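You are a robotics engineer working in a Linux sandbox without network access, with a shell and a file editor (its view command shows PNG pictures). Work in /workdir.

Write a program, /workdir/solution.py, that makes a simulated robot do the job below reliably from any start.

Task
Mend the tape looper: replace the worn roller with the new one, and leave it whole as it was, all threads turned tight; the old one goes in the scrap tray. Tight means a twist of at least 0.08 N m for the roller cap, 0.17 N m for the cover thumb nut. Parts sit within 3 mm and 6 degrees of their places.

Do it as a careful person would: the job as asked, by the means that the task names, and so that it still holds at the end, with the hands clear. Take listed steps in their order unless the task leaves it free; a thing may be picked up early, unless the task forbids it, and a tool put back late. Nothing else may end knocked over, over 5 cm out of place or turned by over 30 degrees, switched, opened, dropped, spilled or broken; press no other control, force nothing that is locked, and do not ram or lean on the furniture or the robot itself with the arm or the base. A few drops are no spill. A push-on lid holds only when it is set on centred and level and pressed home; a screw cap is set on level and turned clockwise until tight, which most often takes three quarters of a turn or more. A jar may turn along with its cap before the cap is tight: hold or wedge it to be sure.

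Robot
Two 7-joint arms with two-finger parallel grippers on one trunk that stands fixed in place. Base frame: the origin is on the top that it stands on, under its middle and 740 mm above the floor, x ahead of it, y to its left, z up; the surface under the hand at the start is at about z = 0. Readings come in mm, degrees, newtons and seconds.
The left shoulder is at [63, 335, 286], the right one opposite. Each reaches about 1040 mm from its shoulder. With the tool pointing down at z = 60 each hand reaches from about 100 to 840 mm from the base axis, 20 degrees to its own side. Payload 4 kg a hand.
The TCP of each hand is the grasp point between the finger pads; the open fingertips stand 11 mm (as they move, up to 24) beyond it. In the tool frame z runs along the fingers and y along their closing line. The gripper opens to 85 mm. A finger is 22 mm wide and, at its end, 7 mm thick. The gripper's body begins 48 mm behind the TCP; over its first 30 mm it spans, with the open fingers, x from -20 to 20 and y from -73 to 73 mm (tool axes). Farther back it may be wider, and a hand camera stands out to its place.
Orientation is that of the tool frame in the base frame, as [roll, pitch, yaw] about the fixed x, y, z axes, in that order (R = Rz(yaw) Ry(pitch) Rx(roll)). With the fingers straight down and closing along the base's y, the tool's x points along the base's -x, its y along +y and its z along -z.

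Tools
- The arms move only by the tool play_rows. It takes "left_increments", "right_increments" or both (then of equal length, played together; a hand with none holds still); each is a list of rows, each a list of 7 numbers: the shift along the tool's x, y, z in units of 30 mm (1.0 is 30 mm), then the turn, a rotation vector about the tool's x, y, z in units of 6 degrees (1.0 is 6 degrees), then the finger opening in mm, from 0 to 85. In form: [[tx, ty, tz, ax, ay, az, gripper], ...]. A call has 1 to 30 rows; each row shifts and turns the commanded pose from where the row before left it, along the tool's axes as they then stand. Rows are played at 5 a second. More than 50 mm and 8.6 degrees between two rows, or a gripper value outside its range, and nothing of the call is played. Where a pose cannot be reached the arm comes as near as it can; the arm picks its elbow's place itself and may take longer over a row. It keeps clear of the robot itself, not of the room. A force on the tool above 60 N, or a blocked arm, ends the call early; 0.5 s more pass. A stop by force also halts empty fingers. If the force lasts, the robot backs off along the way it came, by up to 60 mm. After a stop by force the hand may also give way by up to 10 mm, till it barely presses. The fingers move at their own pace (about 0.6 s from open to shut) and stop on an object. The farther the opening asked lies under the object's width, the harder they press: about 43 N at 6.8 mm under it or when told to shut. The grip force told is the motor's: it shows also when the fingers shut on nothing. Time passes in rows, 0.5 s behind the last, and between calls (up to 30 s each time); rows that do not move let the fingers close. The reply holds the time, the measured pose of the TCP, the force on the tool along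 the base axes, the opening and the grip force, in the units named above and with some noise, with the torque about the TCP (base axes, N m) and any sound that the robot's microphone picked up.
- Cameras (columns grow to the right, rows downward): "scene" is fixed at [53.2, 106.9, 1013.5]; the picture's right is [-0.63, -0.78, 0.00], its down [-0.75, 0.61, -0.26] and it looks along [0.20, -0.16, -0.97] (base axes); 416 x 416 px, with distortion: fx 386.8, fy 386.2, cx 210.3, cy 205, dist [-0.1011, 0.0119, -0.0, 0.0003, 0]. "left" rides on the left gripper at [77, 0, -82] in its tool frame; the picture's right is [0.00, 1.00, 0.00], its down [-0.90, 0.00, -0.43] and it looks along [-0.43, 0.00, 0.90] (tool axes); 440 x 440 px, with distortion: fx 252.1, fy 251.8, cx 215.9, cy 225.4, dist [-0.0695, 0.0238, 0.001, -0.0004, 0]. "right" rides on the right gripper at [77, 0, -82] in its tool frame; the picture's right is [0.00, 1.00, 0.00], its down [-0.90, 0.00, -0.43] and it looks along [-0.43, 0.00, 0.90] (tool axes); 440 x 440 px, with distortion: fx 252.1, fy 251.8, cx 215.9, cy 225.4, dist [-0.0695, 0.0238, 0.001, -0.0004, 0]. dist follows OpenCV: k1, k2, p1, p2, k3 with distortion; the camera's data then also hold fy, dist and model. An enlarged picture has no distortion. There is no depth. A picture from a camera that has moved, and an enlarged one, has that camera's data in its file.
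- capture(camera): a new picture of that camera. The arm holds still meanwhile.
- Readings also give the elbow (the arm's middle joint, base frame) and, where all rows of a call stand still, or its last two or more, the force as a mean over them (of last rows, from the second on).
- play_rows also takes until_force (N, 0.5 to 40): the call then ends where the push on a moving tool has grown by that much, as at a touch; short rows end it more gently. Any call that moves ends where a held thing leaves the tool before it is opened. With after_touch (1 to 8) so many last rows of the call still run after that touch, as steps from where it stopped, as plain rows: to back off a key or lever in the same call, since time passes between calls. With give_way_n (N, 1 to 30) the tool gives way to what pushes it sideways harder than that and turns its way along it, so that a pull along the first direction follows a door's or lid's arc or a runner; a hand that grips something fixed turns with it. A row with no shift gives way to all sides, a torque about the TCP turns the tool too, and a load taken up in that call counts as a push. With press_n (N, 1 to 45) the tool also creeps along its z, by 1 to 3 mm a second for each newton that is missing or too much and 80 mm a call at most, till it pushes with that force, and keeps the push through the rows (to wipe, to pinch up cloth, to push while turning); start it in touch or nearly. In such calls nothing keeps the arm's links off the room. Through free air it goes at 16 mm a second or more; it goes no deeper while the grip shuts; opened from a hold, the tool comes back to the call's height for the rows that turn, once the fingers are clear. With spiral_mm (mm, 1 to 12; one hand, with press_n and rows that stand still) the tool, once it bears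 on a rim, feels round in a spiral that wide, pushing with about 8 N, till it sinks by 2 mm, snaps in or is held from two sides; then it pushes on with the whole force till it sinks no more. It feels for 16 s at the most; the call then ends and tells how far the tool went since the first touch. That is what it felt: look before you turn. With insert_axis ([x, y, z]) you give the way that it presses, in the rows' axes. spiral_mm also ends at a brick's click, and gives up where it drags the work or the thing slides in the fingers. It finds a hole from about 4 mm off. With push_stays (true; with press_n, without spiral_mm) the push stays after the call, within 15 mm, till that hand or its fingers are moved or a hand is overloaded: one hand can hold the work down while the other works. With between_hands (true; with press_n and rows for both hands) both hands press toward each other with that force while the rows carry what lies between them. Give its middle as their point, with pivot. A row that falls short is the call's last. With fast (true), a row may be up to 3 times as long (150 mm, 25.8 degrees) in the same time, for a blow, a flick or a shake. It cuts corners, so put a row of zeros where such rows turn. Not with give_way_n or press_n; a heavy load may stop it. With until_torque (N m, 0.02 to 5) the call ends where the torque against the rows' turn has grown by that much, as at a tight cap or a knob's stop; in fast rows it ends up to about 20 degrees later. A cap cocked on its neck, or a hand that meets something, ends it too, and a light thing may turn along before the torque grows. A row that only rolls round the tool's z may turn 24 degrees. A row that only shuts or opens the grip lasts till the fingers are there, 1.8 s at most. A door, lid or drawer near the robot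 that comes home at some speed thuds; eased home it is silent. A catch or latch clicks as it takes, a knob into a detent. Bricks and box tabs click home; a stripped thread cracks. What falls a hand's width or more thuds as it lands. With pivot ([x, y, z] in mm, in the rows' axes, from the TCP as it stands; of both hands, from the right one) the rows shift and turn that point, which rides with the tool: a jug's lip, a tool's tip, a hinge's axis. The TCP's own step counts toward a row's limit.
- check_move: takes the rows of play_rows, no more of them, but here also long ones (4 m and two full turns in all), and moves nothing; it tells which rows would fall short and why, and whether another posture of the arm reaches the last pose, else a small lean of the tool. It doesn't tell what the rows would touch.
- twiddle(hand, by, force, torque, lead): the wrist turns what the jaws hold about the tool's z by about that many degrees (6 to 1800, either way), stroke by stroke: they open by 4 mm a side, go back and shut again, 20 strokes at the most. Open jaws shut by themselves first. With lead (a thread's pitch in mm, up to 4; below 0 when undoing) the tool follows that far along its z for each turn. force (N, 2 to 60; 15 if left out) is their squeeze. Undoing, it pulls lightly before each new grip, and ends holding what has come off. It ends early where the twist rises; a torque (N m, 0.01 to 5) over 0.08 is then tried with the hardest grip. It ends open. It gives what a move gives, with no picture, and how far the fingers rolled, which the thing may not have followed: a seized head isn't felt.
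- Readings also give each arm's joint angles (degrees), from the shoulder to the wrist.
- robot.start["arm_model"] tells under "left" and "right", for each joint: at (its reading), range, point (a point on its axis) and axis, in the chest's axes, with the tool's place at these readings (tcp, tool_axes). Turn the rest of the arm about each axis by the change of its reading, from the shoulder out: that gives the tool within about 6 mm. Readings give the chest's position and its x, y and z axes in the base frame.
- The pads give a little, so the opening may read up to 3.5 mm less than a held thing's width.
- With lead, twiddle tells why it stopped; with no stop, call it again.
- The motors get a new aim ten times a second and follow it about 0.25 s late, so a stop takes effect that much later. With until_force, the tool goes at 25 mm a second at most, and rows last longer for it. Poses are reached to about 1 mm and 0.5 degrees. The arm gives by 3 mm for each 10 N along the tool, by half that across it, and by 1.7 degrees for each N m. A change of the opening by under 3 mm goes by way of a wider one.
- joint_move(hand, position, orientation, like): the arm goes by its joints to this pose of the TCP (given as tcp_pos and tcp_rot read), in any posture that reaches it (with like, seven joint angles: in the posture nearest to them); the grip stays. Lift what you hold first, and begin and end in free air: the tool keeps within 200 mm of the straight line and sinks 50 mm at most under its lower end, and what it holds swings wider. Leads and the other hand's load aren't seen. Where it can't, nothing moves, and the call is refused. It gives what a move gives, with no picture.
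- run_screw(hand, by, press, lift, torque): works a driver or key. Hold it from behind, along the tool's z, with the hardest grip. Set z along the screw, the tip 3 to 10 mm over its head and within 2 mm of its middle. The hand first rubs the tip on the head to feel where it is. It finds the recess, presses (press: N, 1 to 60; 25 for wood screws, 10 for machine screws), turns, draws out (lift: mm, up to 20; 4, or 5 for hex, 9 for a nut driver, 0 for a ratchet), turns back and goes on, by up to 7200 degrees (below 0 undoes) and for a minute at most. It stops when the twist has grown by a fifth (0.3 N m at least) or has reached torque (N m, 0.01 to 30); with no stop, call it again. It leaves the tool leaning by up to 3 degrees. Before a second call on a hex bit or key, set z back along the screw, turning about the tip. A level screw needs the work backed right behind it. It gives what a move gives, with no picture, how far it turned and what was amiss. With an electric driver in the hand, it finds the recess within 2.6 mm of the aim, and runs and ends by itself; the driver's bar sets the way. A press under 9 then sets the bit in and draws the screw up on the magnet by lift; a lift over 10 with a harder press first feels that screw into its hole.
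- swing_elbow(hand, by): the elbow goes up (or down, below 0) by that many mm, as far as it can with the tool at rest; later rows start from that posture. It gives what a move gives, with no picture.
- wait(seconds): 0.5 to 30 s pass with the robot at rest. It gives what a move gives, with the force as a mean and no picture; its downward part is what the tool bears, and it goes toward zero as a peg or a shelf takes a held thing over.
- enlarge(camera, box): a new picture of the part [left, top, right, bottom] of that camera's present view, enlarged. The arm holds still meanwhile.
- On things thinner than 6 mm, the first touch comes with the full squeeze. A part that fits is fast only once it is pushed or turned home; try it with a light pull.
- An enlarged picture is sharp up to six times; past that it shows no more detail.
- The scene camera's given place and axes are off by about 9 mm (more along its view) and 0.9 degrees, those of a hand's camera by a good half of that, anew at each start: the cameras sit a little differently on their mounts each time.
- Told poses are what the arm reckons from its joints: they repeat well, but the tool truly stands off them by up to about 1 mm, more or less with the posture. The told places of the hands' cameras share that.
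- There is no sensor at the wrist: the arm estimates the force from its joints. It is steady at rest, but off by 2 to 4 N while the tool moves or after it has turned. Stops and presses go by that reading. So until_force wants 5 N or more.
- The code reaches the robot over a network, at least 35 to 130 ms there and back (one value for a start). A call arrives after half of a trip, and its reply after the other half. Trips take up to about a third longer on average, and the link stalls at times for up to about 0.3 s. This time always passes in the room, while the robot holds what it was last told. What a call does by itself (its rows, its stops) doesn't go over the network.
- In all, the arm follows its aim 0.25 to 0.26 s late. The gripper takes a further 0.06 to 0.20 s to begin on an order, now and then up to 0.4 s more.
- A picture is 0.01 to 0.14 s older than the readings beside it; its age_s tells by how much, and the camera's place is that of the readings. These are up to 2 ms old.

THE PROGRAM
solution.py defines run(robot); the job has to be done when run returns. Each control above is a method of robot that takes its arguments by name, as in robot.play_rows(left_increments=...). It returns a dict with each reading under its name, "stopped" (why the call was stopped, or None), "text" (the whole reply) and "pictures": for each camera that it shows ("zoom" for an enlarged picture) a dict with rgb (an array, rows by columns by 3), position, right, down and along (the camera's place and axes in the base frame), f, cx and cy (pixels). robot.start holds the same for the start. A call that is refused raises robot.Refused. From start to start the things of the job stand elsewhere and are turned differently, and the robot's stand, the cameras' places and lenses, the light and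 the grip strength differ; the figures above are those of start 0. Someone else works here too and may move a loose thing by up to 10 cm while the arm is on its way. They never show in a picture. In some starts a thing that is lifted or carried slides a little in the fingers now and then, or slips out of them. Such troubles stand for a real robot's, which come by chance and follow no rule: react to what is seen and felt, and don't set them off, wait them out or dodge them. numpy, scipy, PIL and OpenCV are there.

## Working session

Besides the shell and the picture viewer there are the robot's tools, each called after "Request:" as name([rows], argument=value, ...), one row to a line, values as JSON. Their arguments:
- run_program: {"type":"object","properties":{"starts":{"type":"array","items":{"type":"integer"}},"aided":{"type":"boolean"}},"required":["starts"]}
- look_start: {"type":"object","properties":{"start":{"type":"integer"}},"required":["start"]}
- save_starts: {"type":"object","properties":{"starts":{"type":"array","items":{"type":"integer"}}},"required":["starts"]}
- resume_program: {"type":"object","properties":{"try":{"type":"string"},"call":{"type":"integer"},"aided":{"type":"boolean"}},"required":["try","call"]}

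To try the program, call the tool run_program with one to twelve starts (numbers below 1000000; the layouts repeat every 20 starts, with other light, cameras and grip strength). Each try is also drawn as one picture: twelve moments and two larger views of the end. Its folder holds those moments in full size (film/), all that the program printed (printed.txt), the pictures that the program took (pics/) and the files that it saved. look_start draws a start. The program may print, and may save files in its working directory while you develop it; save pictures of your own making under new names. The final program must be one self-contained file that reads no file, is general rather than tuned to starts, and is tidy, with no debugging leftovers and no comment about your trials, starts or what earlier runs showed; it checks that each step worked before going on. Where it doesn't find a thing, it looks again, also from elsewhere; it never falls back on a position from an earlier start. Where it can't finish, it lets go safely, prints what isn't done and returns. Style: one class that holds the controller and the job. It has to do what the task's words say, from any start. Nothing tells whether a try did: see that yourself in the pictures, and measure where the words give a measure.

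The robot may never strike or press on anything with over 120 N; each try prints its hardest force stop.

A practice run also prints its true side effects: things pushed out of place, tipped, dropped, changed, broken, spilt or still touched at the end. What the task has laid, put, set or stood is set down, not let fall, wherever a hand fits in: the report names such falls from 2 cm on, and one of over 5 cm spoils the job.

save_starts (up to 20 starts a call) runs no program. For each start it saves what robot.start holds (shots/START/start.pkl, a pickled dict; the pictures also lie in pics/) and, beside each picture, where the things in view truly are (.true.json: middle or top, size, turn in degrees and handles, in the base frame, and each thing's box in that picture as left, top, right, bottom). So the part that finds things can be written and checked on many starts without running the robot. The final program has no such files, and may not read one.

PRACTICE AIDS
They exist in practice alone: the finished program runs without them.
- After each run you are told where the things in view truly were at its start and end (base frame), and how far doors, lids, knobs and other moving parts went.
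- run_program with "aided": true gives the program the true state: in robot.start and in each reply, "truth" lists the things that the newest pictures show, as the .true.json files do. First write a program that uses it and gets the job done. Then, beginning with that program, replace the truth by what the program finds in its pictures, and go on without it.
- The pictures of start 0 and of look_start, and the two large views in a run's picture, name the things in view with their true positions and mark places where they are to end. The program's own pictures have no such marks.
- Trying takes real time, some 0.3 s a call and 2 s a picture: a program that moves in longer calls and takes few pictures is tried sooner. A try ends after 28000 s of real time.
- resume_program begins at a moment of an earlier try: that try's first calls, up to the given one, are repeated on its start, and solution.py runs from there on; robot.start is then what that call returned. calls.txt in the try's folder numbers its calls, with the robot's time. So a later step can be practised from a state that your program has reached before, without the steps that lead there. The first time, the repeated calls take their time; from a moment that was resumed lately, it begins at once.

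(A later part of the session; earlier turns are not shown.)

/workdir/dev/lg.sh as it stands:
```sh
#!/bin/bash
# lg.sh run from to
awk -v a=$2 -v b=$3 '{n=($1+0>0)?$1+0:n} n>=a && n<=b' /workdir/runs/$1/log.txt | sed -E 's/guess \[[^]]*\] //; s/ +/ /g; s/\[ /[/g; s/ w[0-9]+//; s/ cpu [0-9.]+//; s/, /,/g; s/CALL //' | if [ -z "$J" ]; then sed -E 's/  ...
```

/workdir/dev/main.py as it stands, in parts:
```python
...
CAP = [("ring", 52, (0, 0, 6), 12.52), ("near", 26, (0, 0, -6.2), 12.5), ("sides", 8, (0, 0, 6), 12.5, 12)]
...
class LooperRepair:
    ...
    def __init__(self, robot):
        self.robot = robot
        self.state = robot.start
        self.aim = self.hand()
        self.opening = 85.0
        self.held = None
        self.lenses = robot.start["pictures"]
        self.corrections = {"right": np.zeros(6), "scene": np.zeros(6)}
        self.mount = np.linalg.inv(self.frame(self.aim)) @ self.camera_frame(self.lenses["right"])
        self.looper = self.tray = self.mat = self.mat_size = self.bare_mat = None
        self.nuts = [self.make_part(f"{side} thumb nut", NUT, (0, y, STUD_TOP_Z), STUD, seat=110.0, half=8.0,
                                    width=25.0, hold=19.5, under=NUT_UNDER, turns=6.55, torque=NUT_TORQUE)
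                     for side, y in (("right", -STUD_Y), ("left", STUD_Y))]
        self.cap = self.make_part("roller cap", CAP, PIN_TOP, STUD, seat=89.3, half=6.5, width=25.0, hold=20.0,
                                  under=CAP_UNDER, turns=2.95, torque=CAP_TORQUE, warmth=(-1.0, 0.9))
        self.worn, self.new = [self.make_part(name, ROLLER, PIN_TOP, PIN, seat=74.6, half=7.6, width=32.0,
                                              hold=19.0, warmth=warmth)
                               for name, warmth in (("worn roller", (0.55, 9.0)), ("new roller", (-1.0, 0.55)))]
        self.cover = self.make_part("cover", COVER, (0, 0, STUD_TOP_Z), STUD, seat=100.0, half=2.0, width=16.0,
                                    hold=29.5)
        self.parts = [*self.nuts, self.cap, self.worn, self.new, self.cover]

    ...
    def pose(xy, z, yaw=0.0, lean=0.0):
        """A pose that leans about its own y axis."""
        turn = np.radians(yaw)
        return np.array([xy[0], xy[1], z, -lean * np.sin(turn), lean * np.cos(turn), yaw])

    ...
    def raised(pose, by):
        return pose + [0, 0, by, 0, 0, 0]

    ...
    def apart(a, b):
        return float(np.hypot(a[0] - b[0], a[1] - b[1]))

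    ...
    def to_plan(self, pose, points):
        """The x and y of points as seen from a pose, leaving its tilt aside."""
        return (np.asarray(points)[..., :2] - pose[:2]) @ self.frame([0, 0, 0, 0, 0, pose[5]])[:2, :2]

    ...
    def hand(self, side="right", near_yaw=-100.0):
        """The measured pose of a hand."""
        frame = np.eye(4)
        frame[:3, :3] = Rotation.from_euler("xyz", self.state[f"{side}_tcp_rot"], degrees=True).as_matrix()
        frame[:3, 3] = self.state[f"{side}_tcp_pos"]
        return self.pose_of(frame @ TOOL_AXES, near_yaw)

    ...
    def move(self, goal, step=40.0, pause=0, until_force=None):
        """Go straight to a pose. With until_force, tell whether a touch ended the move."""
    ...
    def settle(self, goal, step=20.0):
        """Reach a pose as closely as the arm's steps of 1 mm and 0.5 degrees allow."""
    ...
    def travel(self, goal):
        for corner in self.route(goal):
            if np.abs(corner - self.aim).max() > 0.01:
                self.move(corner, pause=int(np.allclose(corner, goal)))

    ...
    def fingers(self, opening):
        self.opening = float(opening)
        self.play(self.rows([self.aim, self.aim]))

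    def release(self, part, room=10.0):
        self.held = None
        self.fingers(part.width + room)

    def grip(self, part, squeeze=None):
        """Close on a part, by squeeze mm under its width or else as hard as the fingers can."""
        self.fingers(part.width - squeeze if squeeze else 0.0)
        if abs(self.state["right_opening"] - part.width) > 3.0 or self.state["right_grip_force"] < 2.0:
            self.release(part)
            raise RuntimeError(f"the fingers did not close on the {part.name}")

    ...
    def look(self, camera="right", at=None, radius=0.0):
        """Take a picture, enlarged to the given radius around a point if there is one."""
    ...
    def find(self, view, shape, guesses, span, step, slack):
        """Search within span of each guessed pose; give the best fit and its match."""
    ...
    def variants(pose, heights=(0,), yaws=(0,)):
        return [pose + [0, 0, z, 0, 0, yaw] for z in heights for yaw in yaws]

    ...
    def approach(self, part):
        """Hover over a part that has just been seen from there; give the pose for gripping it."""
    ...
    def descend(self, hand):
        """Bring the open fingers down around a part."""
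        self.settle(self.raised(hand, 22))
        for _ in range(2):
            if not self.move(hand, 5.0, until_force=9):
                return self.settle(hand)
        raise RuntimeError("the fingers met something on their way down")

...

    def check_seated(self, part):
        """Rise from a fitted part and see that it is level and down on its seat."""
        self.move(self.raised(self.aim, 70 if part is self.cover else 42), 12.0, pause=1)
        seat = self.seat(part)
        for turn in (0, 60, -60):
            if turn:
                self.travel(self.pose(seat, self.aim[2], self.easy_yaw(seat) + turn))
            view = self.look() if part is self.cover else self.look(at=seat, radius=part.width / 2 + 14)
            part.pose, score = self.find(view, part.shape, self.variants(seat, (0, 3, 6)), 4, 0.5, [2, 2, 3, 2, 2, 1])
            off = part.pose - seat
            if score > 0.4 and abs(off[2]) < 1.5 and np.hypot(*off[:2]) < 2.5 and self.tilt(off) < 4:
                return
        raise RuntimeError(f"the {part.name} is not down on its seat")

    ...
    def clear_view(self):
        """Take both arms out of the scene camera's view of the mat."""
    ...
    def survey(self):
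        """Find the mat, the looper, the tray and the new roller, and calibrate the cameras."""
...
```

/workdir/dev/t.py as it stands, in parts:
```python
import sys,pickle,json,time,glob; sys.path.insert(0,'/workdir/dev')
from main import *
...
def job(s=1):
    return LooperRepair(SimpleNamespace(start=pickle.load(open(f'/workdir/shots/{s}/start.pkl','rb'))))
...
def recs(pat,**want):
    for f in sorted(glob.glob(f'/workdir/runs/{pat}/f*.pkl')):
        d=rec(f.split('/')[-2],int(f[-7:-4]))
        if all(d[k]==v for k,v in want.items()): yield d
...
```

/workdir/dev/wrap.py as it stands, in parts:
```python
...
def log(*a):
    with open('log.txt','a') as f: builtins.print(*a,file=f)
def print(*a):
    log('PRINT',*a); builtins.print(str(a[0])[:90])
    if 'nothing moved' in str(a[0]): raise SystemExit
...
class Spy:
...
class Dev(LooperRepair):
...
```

View /tmp/m.png

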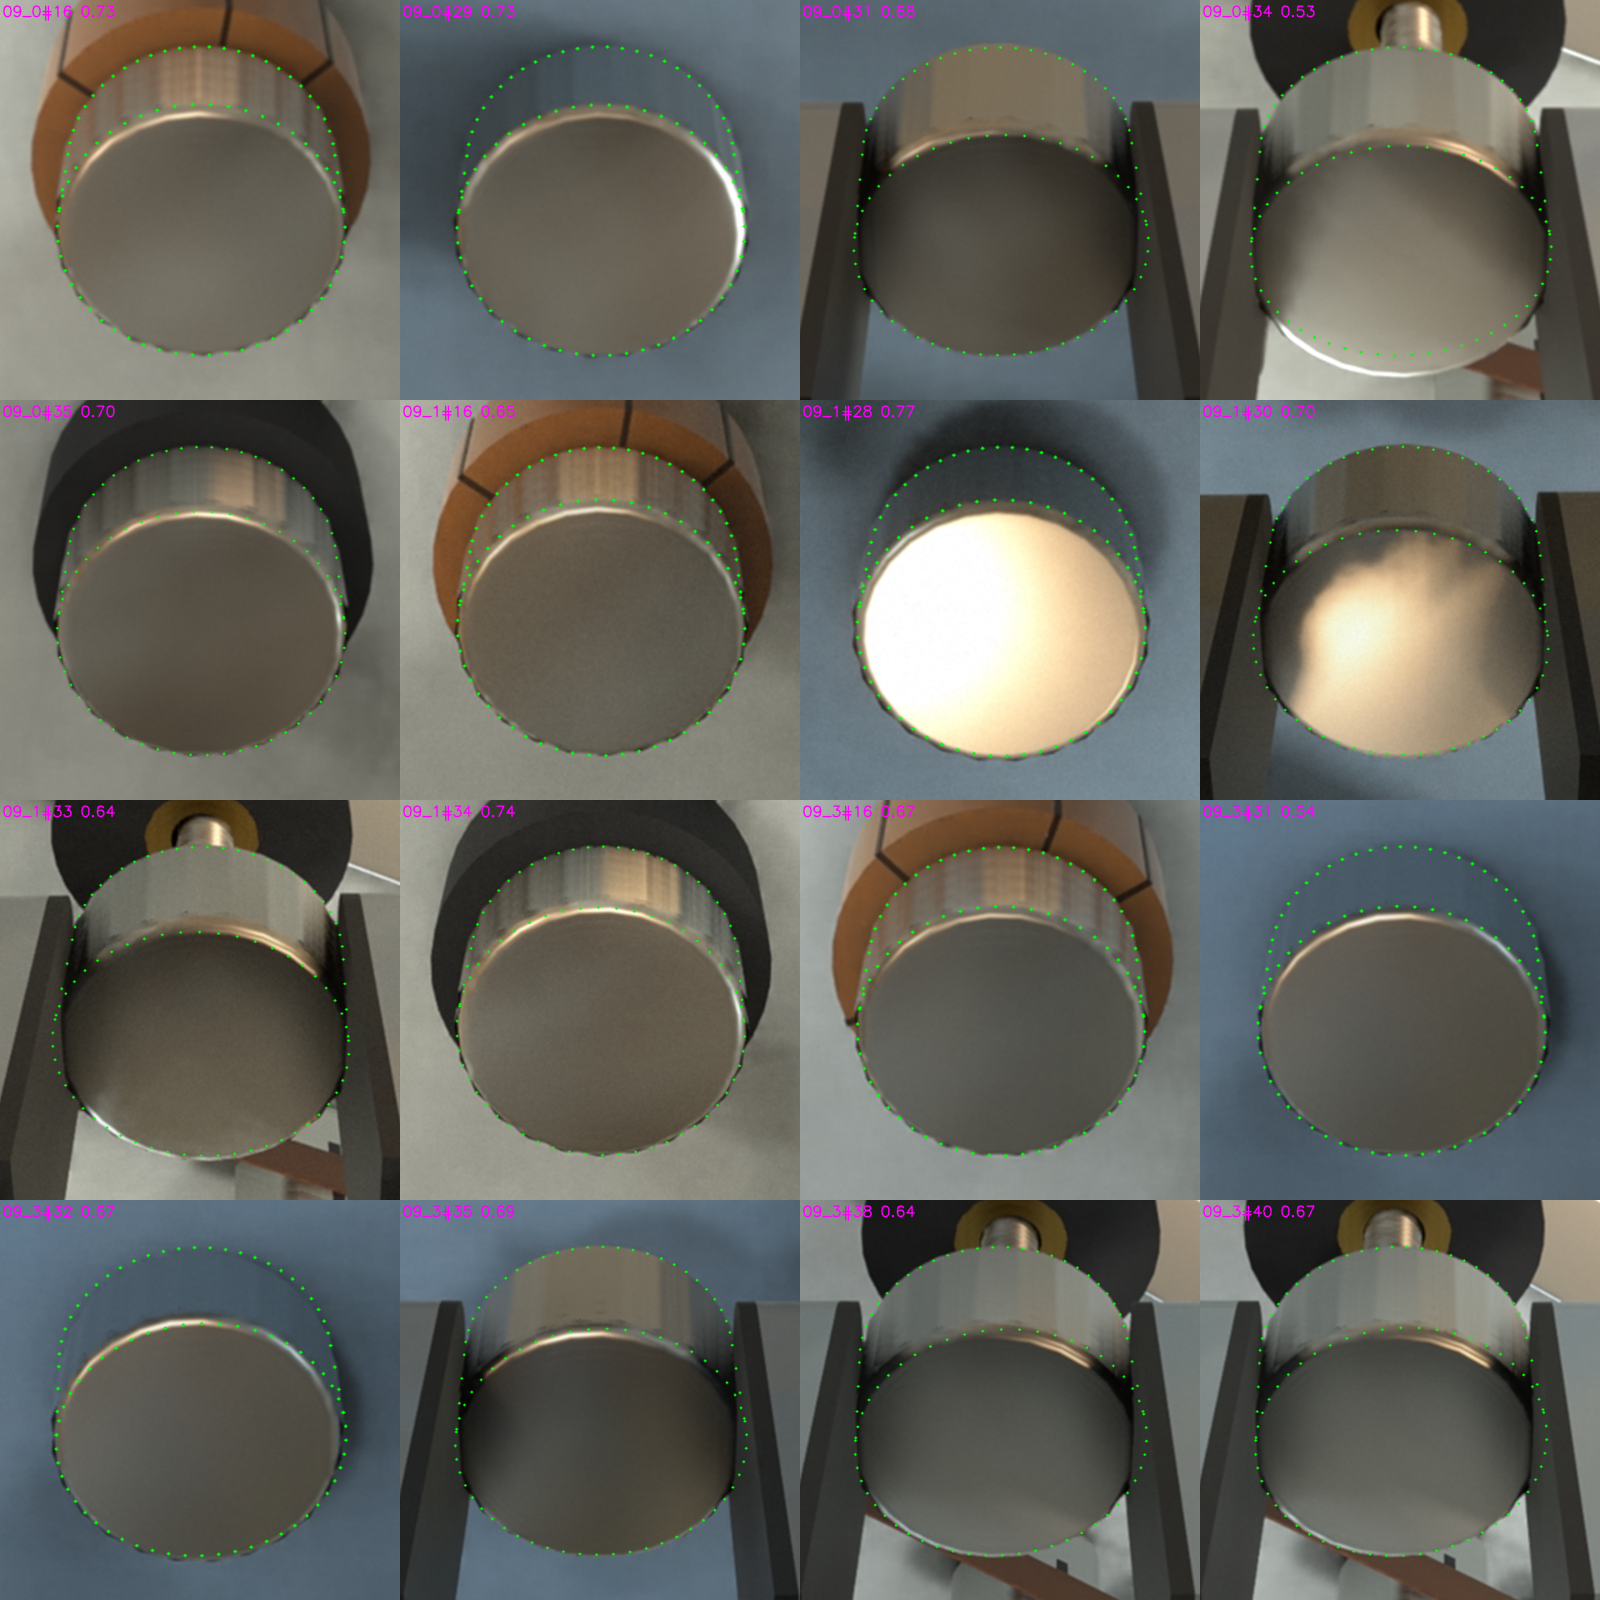

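```bash
cd /workdir; n=$(grep -n "left the fingers" runs/009_start8/log.txt | cut -d: -f1); sed -n "$((n-1))p" runs/009_start8/log.txt | cut -c1-20; W=300 dev/lg.sh 009_start8 72 104 | grep -v "/fingers"; grep -A8 "STEP fit new" runs/009_start8/log.txt | cut -c1-330; grep -A6 "STEP hunt" runs/009_start8/log.txt | grep FIND | cut -c1-230
```

```text
79 CALL take_off/fet
72 take_off/fetch/unscrew/stroke/move t 150.5 [271.1 -155.4 139.7 0.2 -0.2 6. ] F [-2.4,0.4,-1.4] Tz -0.3 g 24.8 20.3 
74 take_off/fetch/unscrew/stroke/move t 155.5 [271.4 -155.6 139.7 -0.1 -0. -224.3] F [0.7,0.6,-0.3] Tz -0.01 g 32.0 0.0 
76 take_off/fetch/unscrew/stroke/move t 160.2 [270.7 -155.6 139.6 0.3 0.1 6.2] F [-2.9,0.1,-1.3] Tz -0.26 g 24.8 20.6 
78 take_off/fetch/unscrew/move until_force=7 t 162.7 [271.1 -155.7 145.4 0.1 0. 5.7] F [0.4,-0.7,-0.9] Tz -0.15 g 24.8 41.7 
79 take_off/fetch/move until_force=10 t 164.9 [271.1 -155.6 160.2 0.2 0. 5.6] F [-1.4,-1.2,1.4] Tz 0.0 g 0.0 34.6 stopped in row 4 (right hand): the held thing left the tool
PRINT Setback: the right thumb nut left the fingers.
80 back_off/move t 165.8 [271.2 -155.6 167.6 0.1 -0.1 5.6] F [-0.6,0.4,0.4] Tz -0.11 g 0.0 34.4 
83 take_off/fetch/approach/travel/move t 169.8 [271.4 -155.6 171.6 -0.1 0. -109.5] F [-0.9,-1.8,0.3] Tz 0.27 g 41.6 0.0 
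84 FIND 15 examine NUT 1 -> [271.21 -156.26 115.55 0.03 0. -0. ] score 0.89 [('mb nut',[270.0,-156.0,116.0],0)]
86 take_off/fetch/approach/travel/move t 171.3 [271.1 -155.6 177.1 -0.1 -0.1 -109.4] F [-0.6,-1.1,2.6] Tz 0.24 g 41.6 0.0 
87 FIND 16 examine NUT 1 -> [271.24 -155.95 115.87 0.14 -0.02 0. ] score 0.89 [('mb nut',[270.0,-156.0,116.0],0)]
89 take_off/fetch/unscrew/stroke/descend/settle/move t 176.2 [270.9 -156.6 157.1 -0.2 -0.2 -224.2] F [-1.0,0.0,2.3] Tz 0.38 g 35.6 0.1 
90 take_off/fetch/unscrew/stroke/descend/settle/move t 177.2 [270.6 -155.6 157.1 -0.2 -0.2 -224.2] F [0.1,-2.2,1.0] Tz 0.34 g 35.6 0.0 
91 take_off/fetch/unscrew/stroke/descend/settle/move t 178.2 [271.9 -155.3 156.9 -0.2 -0.2 -224.2] F [-2.4,-0.6,2.7] Tz 0.35 g 35.6 0.1 
92 take_off/fetch/unscrew/stroke/descend/move until_force=9 t 179.9 [271.8 -155.1 134.9 -0.3 -0.1 -224.2] F [0.5,-0.2,0.4] Tz 0.14 g 35.6 0.1 
93 take_off/fetch/unscrew/stroke/descend/settle/move t 180.9 [272.1 -155. 135.3 -0.2 -0.2 -224.2] F [1.0,-0.7,-1.5] Tz 0.13 g 35.6 0.1 
94 take_off/fetch/unscrew/stroke/descend/settle/move t 181.9 [271.6 -156.4 135.3 -0.2 -0.2 -224.2] F [1.4,0.5,-0.6] Tz 0.08 g 35.6 0.0 
96 take_off/fetch/unscrew/stroke/move t 187.6 [271.8 -155.4 136.2 0.4 -0.4 5.8] F [2.4,4.2,0.3] Tz -0.49 g 24.8 42.3 
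98 take_off/fetch/unscrew/move until_force=7 t 189.7 [271.8 -155.7 136.2 0.2 -0.2 5.9] F [0.9,0.1,1.5] Tz -0.05 g 24.8 42.8 stopped in row 3 (right hand): FORCE
99 take_off/fetch/unscrew/move t 190.6 [271.5 -155.7 136.2 0.3 -0.4 5.8] F [1.8,1.1,2.6] Tz -0.03 g 24.8 42.7 
101 take_off/fetch/unscrew/stroke/move t 195.5 [271. -156.4 135.8 -0.1 -0.1 -224.4] F [-1.7,-1.6,2.4] Tz 0.3 g 31.6 0.1 
103 take_off/fetch/unscrew/stroke/move t 200.5 [270.6 -155.8 135.8 0.1 0.1 6. ] F [-4.7,2.3,0.4] Tz 0.07 g 24.4 41.9 
265 STEP fit new roller t 485.0 looper [271.31 -77.29   0.    -0.     0.     0.04]
266 CALL fit/fetch_square/fetch/approach/fingers  t 486.3 w962 [ 406.5  198.2   82.2   -0.1   -0.1 -137.8] F [1.1, 1.3, 0.1] Tz -0.18 g 48.4 0.1 J [44, 59, -30, 59, 28, 68, -30] 
267 CHECK fit/fetch_square/fetch/approach/grasp_pose/best_stance/can_travel right hand would fall short: row 12, 13, 14, 15, 16 (row 12: the arm would meet the robot's body; short by 38.0 mm and 4.0 degrees; no clear posture reaches the last pose from here)
268 CHECK fit/fetch_square/fetch/approach/grasp_pose/best_stance/can_travel right hand would fall short: row 12, 13, 14, 15, 16 (row 12: the arm would meet the robot's body; short by 39.0 mm and 4.0 degrees; no clear posture reaches the last pose from here)
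269 CHECK fit/fetch_square/fetch/approach/grasp_pose/best_stance/can_travel right hand would fall short: row 12, 13, 14, 15, 16 (row 12: the arm would meet the robot's body; short by 39.0 mm and 5.0 degrees; no clear posture reaches the last pose from here)
270 CHECK fit/fetch_square/fetch/approach/grasp_pose/best_stance/can_travel right hand would fall short: row 12, 13, 14, 15, 16 (row 12: the arm would meet the robot's body; short by 37.0 mm and 5.0 degrees; no clear posture reaches the last pose from here)
271 CHECK fit/fetch_square/fetch/approach/grasp_pose/best_stance/can_travel right hand would fall short: row 12, 13, 14, 15, 16 (row 12: the arm would meet the robot's body; short by 34.0 mm and 5.0 degrees; no clear posture reaches the last pose from here)
PRINT Setback: the hand cannot get at the new roller.
272 CALL back_off/fingers  t 488.0 w968 [ 406.5  198.2   82.2   -0.1   -0.1 -137.8] F [1.2, 1.3, -0.4] Tz -0.18 g 54.3 0.1 J [44, 59, -30, 59, 28, 68, -30] 
24 FIND 12 examine ROLLER 1 guess [ 30.  -24.    7.6] -> [ 27.43 -24.3    7.55   0.04  -0.04   0.  ] score 0.20 cpu 0.1 
24 FIND 13 examine ROLLER 87 guess [ 30.  -24.    7.6] -> [ 17.83 -22.84  11.22  97.89  -0.69 270.  ] score 0.82 cpu 0.2 
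```

```bash
cd /workdir; W=200 dev/lg.sh 009_start8 26 40 | grep -v "/fingers"; W=200 dev/lg.sh 009_start8 104 112 | grep -v "/fingers"; grep -h "unscrew/move until" runs/009_start*/log.txt | sed -E 's/ +/ /g; s/ J \[[^]]*\]//' | cut -c1-200; grep -h "^CAL" runs/009_start*/log.txt | cut -c1-80
```

```text
27 take_off/fetch/approach/travel/move t 46.0 [270.9 -155.7 171.3 -0.2 0.1 -109.1] F [-0.2,-2.5,-1.2] Tz 0.09 g 41.6 0.1 
28 FIND 14 examine NUT 1 -> [270.56 -155.52 109.85 0.1 -0.13 0. ] score 0.87 [('mb nut',[270.0,-155.0,110.0],0)]
30 take_off/fetch/unscrew/stroke/descend/settle/move t 50.9 [271.2 -155.3 151.4 0.3 -0.1 -224.1] F [-0.7,-0.8,-1.1] Tz 0.33 g 35.6 0.1 
31 take_off/fetch/unscrew/stroke/descend/settle/move t 51.9 [270.4 -155.6 151.3 0.3 -0.1 -224. ] F [-0.8,-0.7,-0.4] Tz 0.31 g 35.6 0.1 
32 take_off/fetch/unscrew/stroke/descend/move until_force=9 t 53.6 [269.6 -156.1 129.3 0.2 -0.1 -224. ] F [0.0,0.8,1.0] Tz 0.15 g 35.6 0.0 
33 take_off/fetch/unscrew/stroke/descend/settle/move t 54.6 [269.7 -155.9 129.5 0.3 -0.1 -224. ] F [0.1,1.5,0.2] Tz 0.08 g 35.6 0.1 
34 take_off/fetch/unscrew/stroke/descend/settle/move t 55.6 [270.8 -155.4 129.3 0.3 -0.1 -224. ] F [-0.6,1.0,0.2] Tz 0.0 g 35.6 0.0 
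36 take_off/fetch/unscrew/stroke/move t 60.4 [269.6 -154.8 129.6 0.1 -0.3 6.2] F [-3.0,0.0,-3.7] Tz -0.36 g 24.1 42.2 
38 take_off/fetch/unscrew/stroke/move t 65.5 [271.2 -154.8 130.7 -0.1 -0.1 -224.2] F [0.3,-0.3,0.4] Tz -0.07 g 32.0 0.0 
40 take_off/fetch/unscrew/stroke/move t 70.1 [270.3 -155.1 132. 0.1 0.1 6.1] F [-2.2,0.5,-1.6] Tz -0.55 g 24.4 19.9 
105 take_off/fetch/unscrew/move until_force=7 t 202.7 [271.6 -156.1 141.7 -0.2 -0.1 5.6] F [-0.7,-1.5,-0.3] Tz -0.2 g 24.4 41.8 
106 take_off/fetch/move until_force=10 t 204.6 [271. -156.5 161.7 -0.2 -0.1 5.5] F [0.3,-0.9,0.6] Tz -0.04 g 24.4 41.1 
107 take_off/park/travel/move t 205.6 [270.7 -156.1 167.6 -0.2 -0.1 5.5] F [0.4,0.3,-0.7] Tz 0.03 g 24.4 42.0 
110 take_off/park/set_down/travel/move t 210.2 [355.2 -278.9 167.6 -0. -0.1 -139. ] F [-0.8,-0.2,0.7] Tz 0.36 g 24.4 41.1 
111 take_off/park/set_down/travel/move t 211.7 [354.1 -278.2 52.4 -0. -0.1 -138.9] F [-0.8,-1.1,0.7] Tz 0.48 g 24.4 41.1 
112 take_off/park/set_down/lower/move until_force=6.0 t 214.3 [354.4 -279.2 36.8 0.1 -0.1 -138.9] F [0.0,-0.1,2.6] Tz 0.05 g 24.4 41.8 stopped in row 10 (right hand): FORCE
76 CALL take_off/fetch/unscrew/move until_force=7 t 157.5 w305 [269.9 -54.5 145.2 0. -0.1 18.3] F [-0.8, -0.5, -0.4] Tz -0.03 g 24.8 42.3 
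141 CALL take_off/fetch/unscrew/move until_force=7 t 290.1 w595 [270.9 101.5 144.8 0.1 0. 29.6] F [1.0, 0.2, 0.1] Tz -0.09 g 24.8 41.4 
201 CALL take_off/fetch/unscrew/move until_force=7 t 388.6 w788 [266.7 4.2 120.5 -0. 0.1 24. ] F [-1.0, -1.2, -1.7] Tz -0.1 g 24.8 40.7 
76 CALL take_off/fetch/unscrew/move until_force=7 t 152.1 w295 [269.2 -55.1 145.9 0.2 -0.3 18.6] F [-0.5, -0.9, 0.6] Tz 0.15 g 24.8 33.6 
141 CALL take_off/fetch/unscrew/move until_force=7 t 283.1 w569 [269. 101.9 145.3 -0. 0.2 29.5] F [0.0, 1.0, -0.9] Tz 0.05 g 24.4 34.2 
201 CALL take_off/fetch/unscrew/move until_force=7 t 378.0 w756 [265.1 6. 119.6 -0. -0.1 24.4] F [1.3, 0.6, -1.2] Tz 0.07 g 24.8 34.4 
77 CALL take_off/fetch/unscrew/move until_force=7 t 170.5 w329 [220.8 -5.4 144.9 -0.1 -0.2 29.7] F [0.1, -0.4, -0.6] Tz 0.14 g 24.8 36.4 
141 CALL take_off/fetch/unscrew/move until_force=7 t 312.4 w654 [221.1 150.4 144.7 -0.2 0.1 37. ] F [0.4, 0.4, -1.0] Tz -0.03 g 24.8 37.3 
200 CALL take_off/fetch/unscrew/move until_force=7 t 411.0 w845 [216.3 53.5 119.4 -0.1 0. 33.7] F [-0.3, 0.6, -1.1] Tz -0.03 g 24.8 37.1 
78 CALL take_off/fetch/unscrew/move until_force=7 t 162.7 w321 [ 271.1 -155.7 145.4 0.1 0. 5.7] F [0.4, -0.7, -0.9] Tz -0.15 g 24.8 41.7 
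98 CALL take_off/fetch/unscrew/move until_force=7 t 189.7 w369 [ 271.8 -155.7 136.2 0.2 -0.2 5.9] F [0.9, 0.1, 1.5] Tz -0.05 g 24.8 42.8 stopped in row 3 (right hand): FORCE
105 CALL take_off/fetch/unscrew/move until_force=7 t 202.7 w401 [ 271.6 -156.1 141.7 -0.2 -0.1 5.6] F [-0.7, -1.5, -0.3] Tz -0.2 g 24.4 41.8 
169 CALL take_off/fetch/unscrew/move until_force=7 t 337.9 w701 [271.6 0.8 144.8 0.1 0.1 23.6] F [-0.3, 0.8, 1.2] Tz -0.1 g 24.8 41.1 
232 CALL take_off/fetch/unscrew/move until_force=7 t 440.8 w886 [266.2 -95.4 119.6 0.1 0.1 14.2] F [0.1, -0.8, -3.1] Tz -0.21 g 24.8 41.4 
CAL {'right': array([ 0.25, -1.31,  5.07, -0.07, -0.33,  0.18]), 'scene': array(
CAL {'right': array([ 2.87,  8.43,  4.34, -0.29, -0.2 ,  0.45]), 'scene': array(
CAL {'right': array([ 2.21, -2.24, -2.1 , -0.25,  0.21, -0.31]), 'scene': array(
CAL {'right': array([ 2.23, -6.99, -1.54, -0.47,  0.03,  0.35]), 'scene': array(
```

```bash
cd /workdir; for r in 009_start8 009_start1; do dev/lg.sh $r 30 77 | sed -E 's/^([0-9]+) [a-z_\/]*\/([a-z]+\/[a-z]+) .*t [0-9.]+ \[([^ ]+) ([^ ]+) ([^ ]+) .*/\3,\4,\5/' | tr '\n' ' '; echo; done; grep -n -i "quant\|round" dev/base.py | head; sed -n 1,5p runs/009_start8/calls.txt
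```

```text
271.2,-155.3,151.4 270.4,-155.6,151.3 269.6,-156.1,129.3 269.7,-155.9,129.5 270.8,-155.4,129.3 270.6,-155.5,129.3 269.6,-154.8,129.6 269.7,-154.7,129.6 271.2,-154.8,130.7 270.9,-155.5,130.6 270.3,-155.1,132. 270.3,-155.1,132. 271.1,-155.5,132. 271.1,-155.7,131.8 271.1,-154.9,134.1 271.2,-155.,134.1 271.,-155.5,133.2 271.2,-155.6,133. 270.4,-155.3,135.1 270.4,-155.4,135.1 270.8,-155.6,133.5 271.6,-155.9,133.3 270.3,-155.3,134.8 270.4,-155.3,134.8 270.7,-155.8,135.1 271.5,-155.8,135.1 271.4,-155.,136.9 271.3,-155.2,135.7 271.2,-154.9,135.7 271.6,-156.,135.6 270.9,-155.2,137.2 271.,-155.8,136.7 271.2,-155.7,136.6 271.2,-155.9,136.5 270.6,-155.4,137.7 270.7,-155.5,137.7 271.6,-155.7,138.1 271.4,-155.8,138. 271.6,-155.4,139.5 271.3,-155.7,138.7 270.9,-155.9,139.1 271.4,-155.7,139. 271.1,-155.4,139.7 271.1,-155.4,139.3 271.4,-155.6,139.7 271.5,-155.7,139.6 270.7,-155.6,139.6 270.8,-155.5,139.7 
269.9,-55.1,152.3 269.5,-55.,129.7 269.6,-54.9,130. 269.5,-55.,130.1 270.4,-55.3,130.4 269.3,-55.3,131.6 269.4,-54.8,131.2 269.2,-55.,131.2 269.9,-55.3,131.8 270.,-55.3,131.8 269.5,-54.5,132. 269.3,-55.,132.1 270.3,-55.6,133.3 269.4,-55.5,133.1 269.3,-54.6,133.1 269.4,-55.,133.1 270.1,-55.5,133.3 270.2,-55.7,133.9 269.1,-54.5,134.1 270.1,-55.5,134.3 270.,-55.6,134.9 270.1,-55.6,134.9 269.6,-54.8,136. 269.3,-55.1,135.5 270.2,-55.7,135.5 270.2,-55.7,136.6 269.,-54.4,136.1 269.9,-55.7,136.1 270.,-55.8,136.9 270.1,-55.8,136.9 269.,-55.,136.9 269.,-55.1,137.1 270.1,-55.6,137.5 270.1,-55.6,138.2 269.7,-54.4,138.4 269.7,-55.1,138.6 270.3,-55.7,139.1 270.4,-55.7,139.2 269.,-54.6,139. 270.,-55.7,139.3 270.2,-55.4,139.8 270.1,-55.2,140.6 269.9,-54.5,140. 269.9,-55.6,140.2 270.4,-55.4,140.3 270.2,-55.4,140. 269.2,-55.1,145.9 269.5,-55.5,160.2 
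22:            print(s.n,name[:4], ' '.join(f'{a}={b}' for a,b in kk.items() if a!='hand'), 't',o.get('time'),'w%.0f'%(time.time()-s.t0), h[0], p, 'yaw%.1f'%yaw,np.round(np.degrees(R[:2,2]),1),'F',o[h+'_force'],'Tz',o[h+'_wrist_torque'][2],'g',o[h+'_opening'],o[h+'_grip_force'],'J7',o[h+'_joint angles'][6], (o['stopped'] or '').replace('the force on the tool changed by as much as was asked','FORCE').split('; the commanded')[0][:200], *extra)
48:        o=s.call('play_rows', **{h+'_increments':[[round(float(x),6) for x in r] for r in rows]}, **k)
1 1.8 s play_rows
2 5.0 s joint_move
3 6.9 s play_rows
4 11.7 s joint_move
5 11.9 s capture
```

```bash
cd /workdir; grep -rh "commanded" runs/*/printed.txt runs/*/log.txt | cut -c1-600 | head -5; python3 - <<'E'
import re,glob,numpy as np
P=[]
for f in glob.glob('/workdir/runs/009*/log.txt'):
    for l in open(f):
        m=re.search(r'travel/move .* w\d+ \[([^\]]*)\]',l)
        if m: P.append([float(x) for x in m.group(1).split()])
P=np.array(P); print(len(P))
for i in (0,1,2,5): print(i,np.bincount(np.round(P[:,i]*10).astype(int)%10))
E
```

```text
play_rows {'until_force': 6} t 10.8 right [[399.4, -201.3, 19.7], [-179.9, 0.2, 90.1], [-0.2, -1.6, -0.5], [0.2, -0.07, -0.1], 85.1, 1.1, [14.1, 37.4, -9.1, 122.0, 15.4, 21.9, 54.5]] STOP stopped in row 19 (right hand): the force on the tool changed by as much as was asked; the commanded pose now lies on the row's line, as far along as the tool got ["right joints allow a turn about the tool's z of: [310.0, -170.0]", "stopped in row 19 (right hand): the force on the tool changed by as much as was asked; the commanded pose now lies on the row's line, as far along as the tool got"]
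play_rows {'until_force': 6} t 16.4 right [[400.1, -199.6, 27.9], [179.8, -0.2, 90.1], [-1.8, 0.1, 1.2], [0.01, -0.11, 0.23], 60.4, 0.1, [13.4, 36.1, -10.0, 122.1, 15.2, 22.6, 54.6]] STOP stopped in row 12 (right hand): the force on the tool changed by as much as was asked; the commanded pose now lies on the row's line, as far along as the tool got ["right joints allow a turn about the tool's z of: [310.0, -170.0]", "stopped in row 12 (right hand): the force on the tool changed by as much as was asked; the commanded pose now lies on the row's line, as far along as the tool got"]
play_rows {'until_force': 6} t 21.7 right [[400.0, -200.4, 30.7], [-179.9, 0.3, 89.9], [0.5, 0.7, 0.4], [-0.25, 0.04, 0.11], 45.2, 0.2, [13.5, 35.9, -10.1, 121.6, 15.2, 23.9, 54.3]] STOP stopped in row 11 (right hand): the force on the tool changed by as much as was asked; the commanded pose now lies on the row's line, as far along as the tool got ["right joints allow a turn about the tool's z of: [310.0, -170.0]", "stopped in row 11 (right hand): the force on the tool changed by as much as was asked; the commanded pose now lies on the row's line, as far along as the tool got"]
play_rows {'until_force': 6} t 26.8 right [[400.0, -199.7, 32.1], [-179.9, -0.2, 89.9], [-0.6, 0.6, 1.8], [-0.23, -0.04, 0.04], 33.3, 0.1, [12.7, 35.7, -10.8, 121.7, 15.0, 23.9, 54.7]] STOP stopped in row 10 (right hand): the force on the tool changed by as much as was asked; the commanded pose now lies on the row's line, as far along as the tool got ["right joints allow a turn about the tool's z of: [310.0, -170.0]", "stopped in row 10 (right hand): the force on the tool changed by as much as was asked; the commanded pose now lies on the row's line, as far along as the tool got"]
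play_rows {'until_force': 6} t 31.6 right [[399.5, -200.3, 33.1], [-180.0, 0.1, 90.2], [0.3, 0.7, 3.1], [-0.11, -0.14, 0.0], 25.1, 0.1, [13.0, 35.5, -10.6, 121.8, 15.4, 23.9, 54.4]] STOP stopped in row 9 (right hand): the force on the tool changed by as much as was asked; the commanded pose now lies on the row's line, as far along as the tool got ["right joints allow a turn about the tool's z of: [310.0, -170.0]", "stopped in row 9 (right hand): the force on the tool changed by as much as was asked; the commanded pose now lies on the row's line, as far along as the tool got"]
243
0 [23 23 30 26 32 20 19 33 21 16]
1 [23 20 22 27 22 34 24 27 20 24]
2 [28 21 25 36 23 21 25 19 22 23]
5 [24 29 28 29 17 29 30 26 15 16]
```

```bash
cd /workdir; cat > dev/exp1.py <<'E'

def run(robot):
    spy=Spy(robot); s=spy.job=Dev(spy)
    s.clear_view(); s.survey()
    def out(*a):
        with open('exp.txt','a') as f: builtins.print(*a,file=f)
    s.travel(s.pose((330,-200),200,-60))
    for name,d in (('z.4',[0,0,.4,0,0,0]),('z.64',[0,0,.64,0,0,0]),('x.4',[.4,0,0,0,0,0]),('x.64',[.64,0,0,0,0,0]),('y2.4',[0,2.4,0,0,0,0]),('yaw.2',[0,0,0,0,0,.2]),('yaw1.3',[0,0,0,0,0,1.3]),('tilt.2',[0,0,0,.2,0,0]),('tilt.3',[0,0,0,.3,0,0])):
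        h=s.hand()
        for i in range(8): s.move(s.aim+d)
        out(name,s.hand()-h,'asked',8*np.array(d))
    s.aim=s.hand()
    def yaw(part):
        tr=s.state.get('truth') or []
        return [(t['yaw'],t['centre'][2]) for t in tr if t['name']=='cover thumb nut' and s.apart(t['centre'],part.pose)<10]+[t['yaw'] for t in tr if t['name']=='tape looper' and 'yaw' in t]
    def turn(part,by,n):
        for i in range(n):
            s.move(s.aim+[0,0,0,0,0,by],pause=2)
            out('%.1f'%s.hand()[5],s.state['right_wrist_torque'][2],s.state['right_grip_force'],yaw(part),s.state.get('sound') or s.state.get('sounds') or '')
    part=s.nuts[0]; hand=s.approach(part); s.fingers(35); s.descend(hand); s.look()
    out('free'); turn(part,-3,3); turn(part,3,5); turn(part,-3,2)
    s.grip(part); out('grip ccw'); turn(part,3,14); out('cw'); turn(part,-6,7); turn(part,-3,4)
    out('back'); turn(part,30,3)
    for tq in (0.17,0.27,0.27,0.4):
        s.release(part,8); s.settle(hand)
        s.state=spy.twiddle(hand='right',by=540,force=15,torque=tq,lead=1.0); s.aim,s.opening=s.hand(),s.state['right_opening']; s.look(); s.fingers(36)
        out('twiddle',tq,yaw(part))
    s.settle(hand); s.grip(part); out('ccw'); turn(part,4,6); out('cw'); turn(part,-6,16); s.look(); turn(part,-6,1); s.release(part); s.travel(s.raised(hand,60))
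E
cat dev/main.py dev/wrap.py dev/exp1.py > solution.py
```

```text
(no output)
```

Request:
run_program(starts=[1], aided=true)

```text
start 1: the program ran to its end; ended at 302 s after 191 calls; force stops 0; side effects: none; picture: runs/010_start1/film.png
truly, at the start (base frame, mm): new roller middle [320.0, -253.0, 17.0], turned 24.0 degrees; roller cover middle [270.0, 23.0, 109.0], turned -90.0 degrees; cover thumb nut middle [270.0, 102.0, 110.0], turned -90.0 degrees; cover thumb nut middle [270.0, -55.0, 110.0], turned -90.0 degrees; scrap tray top [405.0, 300.0, 13.0], turned -90.0 degrees; tape looper leaflet middle [613.0, 30.0, 133.0], turned -90.0 degrees; scrap tray middle [405.0, 300.0, 20.0], turned -90.0 degrees; tape looper middle [310.0, 30.0, 61.0], turned -90.0 degrees; repair project board middle [340.0, 30.0, 5.0], turned -90.0 degrees
truly, at the end (base frame, mm): new roller middle [320.0, -253.0, 17.0], turned 24.0 degrees; roller cover middle [270.0, 23.0, 109.0], turned -90.0 degrees; cover thumb nut middle [270.0, 102.0, 110.0], turned -90.0 degrees; cover thumb nut middle [269.0, -55.0, 110.0], turned -124.0 degrees; scrap tray top [405.0, 300.0, 13.0], turned -90.0 degrees; tape looper middle [310.0, 30.0, 61.0], turned -90.0 degrees; repair project board middle [340.0, 30.0, 5.0], turned -90.0 degrees; tape looper leaflet middle [613.0, 30.0, 133.0], turned -90.0 degrees; scrap tray middle [405.0, 300.0, 20.0], turned -90.0 degrees
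```

```bash
cd /workdir; sed -E 's/, 110.0//; s/ +/ /g' runs/010_start1/exp.txt | awk '/^-?[0-9]/{printf "%s | ",$0; next}{print "\n"$0}'; grep "by=540" runs/010_start1/log.txt | sed -E 's/ +/ /g; s/ J \[[^]]*\]//' | cut -c1-330; grep -i -c -E "crack|sound|click" runs/010_start1/log.txt
```

```text
z.4 [ 0.1 0. 2.8 -0.09 -0.05 -0.1 ] asked [0. 0. 3.2 0. 0. 0. ]

z.64 [ 0.2 -0.1 4.8 0. 0. 0. ] asked [0. 0. 5.12 0. 0. 0. ]

x.4 [2.9 0. 0. 0. 0. 0. ] asked [3.2 0. 0. 0. 0. 0. ]

x.64 [4.9 0.8 0.5 0. 0. 0. ] asked [5.12 0. 0. 0. 0. 0. ]

y2.4 [ 0.7 19. -0.2 -0.05 0.09 0. ] asked [ 0. 19.2 0. 0. 0. 0. ]

yaw.2 [ 0.1 -0.2 -0.1 0.05 -0.08 1.5 ] asked [0. 0. 0. 0. 0. 1.6]

yaw1.3 [ 0. 0.4 -0.3 -0.01 0.01 10.2 ] asked [ 0. 0. 0. 0. 0. 10.4]

tilt.2 [-0.1 -0.3 0. 1.49 -0.01 0.09] asked [0. 0. 0. 1.6 0. 0. ]

tilt.3 [ 0.1 -0.4 0. 2.54 -0.14 -0.06] asked [0. 0. 0. 2.4 0. 0. ]

free
-99.3 -0.03 0.0 [(-90.0), -90.0]  | -102.4 -0.19 0.2 [(-90.0), -90.0]  | -105.2 -0.17 0.2 [(-90.0), -90.0]  | -102.4 -0.16 0.0 [(-90.0), -90.0]  | -99.3 -0.01 0.0 [(-90.0), -90.0]  | -96.2 -0.16 0.1 [(-90.0), -90.0]  | -93.3 -0.06 0.0 [(-90.0), -90.0]  | -90.5 -0.07 0.2 [(-90.0), -90.0]  | -93.2 -0.09 0.0 [(-90.0), -90.0]  | -96.3 0.02 0.0 [(-90.0), -90.0]  | 
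grip ccw
-93.5 -0.11 35.4 [(-87.0), -90.0]  | -90.4 -0.22 35.5 [(-84.0), -90.0]  | -87.5 -0.12 35.4 [(-81.0), -90.0]  | -84.5 -0.12 35.2 [(-78.0), -90.0]  | -81.4 -0.19 36.2 [(-75.0), -90.0]  | -78.2 -0.18 35.3 [(-72.0), -90.0]  | -75.5 0.16 35.8 [(-69.0), -90.0]  | -72.3 0.0 35.3 [(-66.0), -90.0]  | -69.3 -0.08 35.7 [(-63.0), -90.0]  | -66.3 0.0 35.5 [(-60.0), -90.0]  | -63.3 -0.02 36.0 [(-57.0), -90.0]  | -60.3 -0.05 36.0 [(-54.0), -90.0]  | -57.4 0.04 35.8 [(-51.0), -90.0]  | -54.3 -0.04 36.1 [(-47.0), -90.0]  | 
cw
-60.2 0.06 35.8 [(-53.0), -90.0]  | -66.3 0.02 35.9 [(-59.0), -90.0]  | -72.3 -0.08 35.5 [(-65.0), -90.0]  | -78.1 0.0 35.7 [(-71.0), -90.0]  | -84.2 0.02 35.3 [(-77.0), -90.0]  | -90.3 -0.14 35.7 [(-83.0), -90.0]  | -96.3 -0.07 35.2 [(-89.0), -90.0]  | -99.3 -0.12 36.2 [(-91.0), -90.0]  | -102.1 -0.06 35.9 [(-94.0), -90.0]  | -105.0 -0.07 35.4 [(-97.0), -90.0]  | -108.2 -0.05 36.2 [(-98.0), -90.0]  | 
back
-78.3 0.0 35.7 [(-68.0), -90.0]  | -48.2 0.06 35.6 [(-37.0), -90.0]  | -18.4 0.05 35.7 [(-7.0), -90.0]  | 
twiddle 0.17 [(-98.0), -90.0]

twiddle 0.27 [(-106.0), -90.0]

twiddle 0.27 [(-118.0), -90.0]

twiddle 0.4 [(-123.0), -90.0]

ccw
-92.5 -0.35 35.3 [(-122.0), -90.0]  | -88.4 -0.28 35.9 [(-122.0), -90.0]  | -84.4 -0.1 35.9 [(-122.0), -90.0]  | -80.3 -0.19 35.7 [(-122.0), -90.0]  | -76.4 -0.16 36.4 [(-122.0), -90.0]  | -72.6 -0.27 35.7 [(-121.0), -90.0]  | 
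cw
-77.6 0.35 35.3 [(-122.0), -90.0]  | -83.6 0.22 35.7 [(-122.0), -90.0]  | -89.9 0.16 35.8 [(-122.0), -90.0]  | -96.0 0.1 36.0 [(-122.0), -90.0]  | -102.1 -0.14 35.7 [(-122.0), -90.0]  | -108.0 0.21 36.1 [(-122.0), -90.0]  | -113.7 0.2 35.6 [(-123.0), -90.0]  | -119.7 0.05 35.6 [(-123.0), -90.0]  | -125.9 -0.02 35.5 [(-123.0), -90.0]  | -132.0 -0.11 35.5 [(-123.0), -90.0]  | -137.8 0.17 36.0 [(-123.0), -90.0]  | -143.9 0.19 35.5 [(-123.0), -90.0]  | -149.7 0.15 36.1 [(-123.0), -90.0]  | -156.1 -0.11 35.9 [(-124.0), -90.0]  | -162.1 -0.1 35.8 [(-124.0), -90.0]  | -167.9 -0.02 36.0 [(-124.0), -90.0]  | -173.4 0.27 35.6 [(-124.0), -90.0]  | 145 CALL by=540 force=15 torque=0.17 lead=1.0 t 168.3 w313 [ 269.4 -55.8 129.5 0.2 0.1 -137.2] F [1.1, -2.3, 1.8] Tz -0.11 g 37.6 0.0 the twist at the wrist rose to the torque asked for fingers rolled: 97.0 strokes: 3
150 CALL by=540 force=15 torque=0.27 lead=1.0 t 184.2 w351 [ 269.7 -54.4 129.8 -0. -0. -109.3] F [0.4, -2.2, -0.2] Tz -0.15 g 37.6 0.1 the twist at the wrist rose to the torque asked for fingers rolled: 2.0 strokes: 2
155 CALL by=540 force=15 torque=0.27 lead=1.0 t 199.8 w384 [ 269.8 -54.4 129.3 -0. -0.1 -103.5] F [2.0, -1.2, 2.5] Tz -0.1 g 37.3 0.0 the twist at the wrist rose to the torque asked for fingers rolled: 1.0 strokes: 2
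160 CALL by=540 force=15 torque=0.4 lead=1.0 t 265.4 w529 [ 270.3 -55.7 130.2 0.1 0.1 -203. ] F [0.6, -1.5, 1.6] Tz -0.33 g 37.6 0.1 the twist at the wrist rose to the torque asked for fingers rolled: 263.0 strokes: 9
0
```

```bash
cd /workdir; cat > /tmp/a.py <<'E'
import sys; sys.path.insert(0,'/workdir/dev')
from t import *
j=job()
ds=[d for d in recs('009_*',shape='CAP') if (len(d['args'][0])==1 or d['who']=='check_seated')]
def ev(shape,verbose=False):
    E=[]
    for d in ds:
        t=[t for t in d['truth'] if t['name']=='roller cap'][0]
        g=j.pose(t['centre'],{89:89.3,16:15.5}.get(int(t['centre'][2]),t['centre'][2]))
        if t['tilt']>0: g[3:5]=d['hand'][3:5]
        p,sc=j.find(d['view'],shape,j.variants(g,(-3,0,3)),3,.6,[4,4,4,6,6,.01])
        e=p-g; lean=j.to_plan(np.r_[0,0,d['hand'][2:]],e[3:5])
        E.append([e[2],lean[1],lean[0],sc])
        if verbose: print(d['tag'],d['who'],e[:3],lean,'%.2f'%sc)
    E=np.array(E); return 'mean',E.mean(0),'std',E.std(0),'min %.2f'%E[:,3].min()
print(*ev(CAP))
for r,z in ((11.5,6.5),(11.7,6.5),(11.9,6.4),(12.1,6.3)):
  for rf,zf in ((12.5,5.7),(12.3,6.0)):
    sh=[("near",22,(0,0,z),r),("far",30,(0,0,zf),rf),("near",26,(0,0,-6.2),12.5),("sides",10,(0,0,5.5),12.5,11.5)]
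    print(r,z,rf,zf,*ev(sh))
E
python3 /tmp/a.py
```

```text
mean [0.12 2.07 0.18 0.69] std [0.9  0.97 1.06 0.06] min 0.58
11.5 6.5 12.5 5.7 mean [ 1.02 -0.55  0.16  0.72] std [0.95 0.63 0.78 0.05] min 0.61
11.5 6.5 12.3 6.0 mean [ 1.23 -0.29  0.22  0.73] std [0.98 0.74 0.71 0.05] min 0.61
11.7 6.5 12.5 5.7 mean [1.11 0.32 0.09 0.73] std [0.86 0.59 0.32 0.06] min 0.60
11.7 6.5 12.3 6.0 mean [1.22 0.25 0.05 0.74] std [1.02 0.61 0.36 0.06] min 0.63
11.9 6.4 12.5 5.7 mean [1.   1.51 0.19 0.72] std [0.87 0.63 0.54 0.06] min 0.59
11.9 6.4 12.3 6.0 mean [ 1.08  1.46 -0.    0.73] std [0.85 0.76 0.48 0.05] min 0.62
12.1 6.3 12.5 5.7 mean [1.07 1.71 0.02 0.71] std [0.85 1.26 1.31 0.06] min 0.60
12.1 6.3 12.3 6.0 mean [ 1.18  1.56 -0.17  0.72] std [0.88 1.47 1.34 0.05] min 0.61
```

```bash
cd /workdir; python3 - <<'E'
s=open('/tmp/a.py').read(); s=s[:s.index('print(*ev(CAP))')]
s+='''
for r in (11.7,11.8):
 for rf,rs in ((12.4,12.5),(12.4,12.6),(12.5,12.6),(12.5,12.7)):
  for zb in (-6.2,-6.5):
    sh=[("near",22,(0,0,6.5),r),("far",30,(0,0,6),rf),("near",26,(0,0,zb),rs),("sides",10,(0,0,5.5),rs,11.5)]
    print(r,rf,rs,zb,*ev(sh))
ev([("near",22,(0,0,6.5),11.75),("far",30,(0,0,6),12.4),("near",26,(0,0,-6.2),12.6),("sides",10,(0,0,5.5),12.6,11.5)],True)
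'''
exec(s)
E
```

```text
11.7 12.4 12.5 -6.2 mean [0.8  0.38 0.07 0.73] std [0.92 0.59 0.35 0.05] min 0.64
11.7 12.4 12.5 -6.5 mean [0.41 0.15 0.09 0.73] std [0.86 0.42 0.5  0.05] min 0.65
11.7 12.4 12.6 -6.2 mean [0.37 0.09 0.1  0.74] std [0.96 0.59 0.36 0.06] min 0.64
11.7 12.4 12.6 -6.5 mean [ 0.06 -0.12  0.08  0.74] std [0.92 0.56 0.63 0.04] min 0.67
11.7 12.5 12.6 -6.2 mean [0.06 0.13 0.17 0.73] std [0.87 0.54 0.46 0.05] min 0.64
11.7 12.5 12.6 -6.5 mean [-0.19 -0.29  0.21  0.73] std [1.14 0.9  0.53 0.05] min 0.66
11.7 12.5 12.7 -6.2 mean [-0.34 -0.19  0.02  0.73] std [0.95 0.65 0.52 0.05] min 0.65
11.7 12.5 12.7 -6.5 mean [-0.7  -0.49  0.07  0.74] std [1.01 0.67 0.61 0.05] min 0.65
11.8 12.4 12.5 -6.2 mean [0.72 0.81 0.13 0.73] std [0.9  0.78 0.36 0.05] min 0.63
11.8 12.4 12.5 -6.5 mean [0.41 0.57 0.17 0.73] std [0.82 0.45 0.39 0.04] min 0.65
11.8 12.4 12.6 -6.2 mean [0.34 0.53 0.02 0.74] std [0.93 0.58 0.28 0.06] min 0.63
11.8 12.4 12.6 -6.5 mean [0.1  0.19 0.18 0.74] std [0.94 0.45 0.36 0.04] min 0.65
11.8 12.5 12.6 -6.2 mean [-0.01  0.55  0.03  0.73] std [0.83 0.57 0.3  0.05] min 0.63
11.8 12.5 12.6 -6.5 mean [-0.39  0.18  0.15  0.73] std [0.85 0.54 0.35 0.05] min 0.65
11.8 12.5 12.7 -6.2 mean [-0.37  0.17  0.02  0.74] std [0.9  0.63 0.31 0.06] min 0.63
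11.8 12.5 12.7 -6.5 mean [-0.77 -0.16  0.08  0.74] std [0.91 0.66 0.49 0.05] min 0.65
09_0#16 examine [ 0.5  -0.63  1.21] [-0.53  0.1 ] 0.78
09_0#29 examine [ 0.38 -0.59  0.16] [0.15 0.55] 0.71
09_0#30 sight_held [ 1.15 -0.38 -0.17] [-0.15  0.08] 0.73
09_0#33 sight_held [ 1.42 -0.77 -0.39] [ 0.07 -0.18] 0.65
09_0#35 check_seated [ 0.7  -0.68  1.29] [0.39 0.19] 0.77
09_1#16 examine [0.18 0.11 0.98] [-0.16  0.42] 0.80
09_1#28 examine [-0.93  0.5  -1.83] [0.22 1.22] 0.80
09_1#29 sight_held [-0.4  -0.08 -0.21] [-1.17  0.95] 0.74
09_1#32 sight_held [ 0.6   0.22 -0.59] [0.45 1.65] 0.66
09_1#34 check_seated [0.05 0.14 1.12] [0.18 0.24] 0.78
09_3#16 examine [ 0.43 -0.58  1.06] [0.21 0.21] 0.79
09_3#31 examine [ 0.89 -0.05  2.37] [0.52 0.68] 0.72
09_3#34 sight_held [ 0.11 -0.7  -0.26] [0.15 0.26] 0.71
09_3#37 sight_held [ 0.81 -1.01 -0.12] [-0.04  0.11] 0.62
09_3#39 sight_held [ 0.13 -1.57  0.38] [-0.32 -0.16] 0.65
09_3#41 check_seated [ 0.26 -1.19  0.62] [0.46 0.11] 0.77
09_8#19 examine [ 0.65 -0.06  0.49] [-0.27  0.02] 0.79
```

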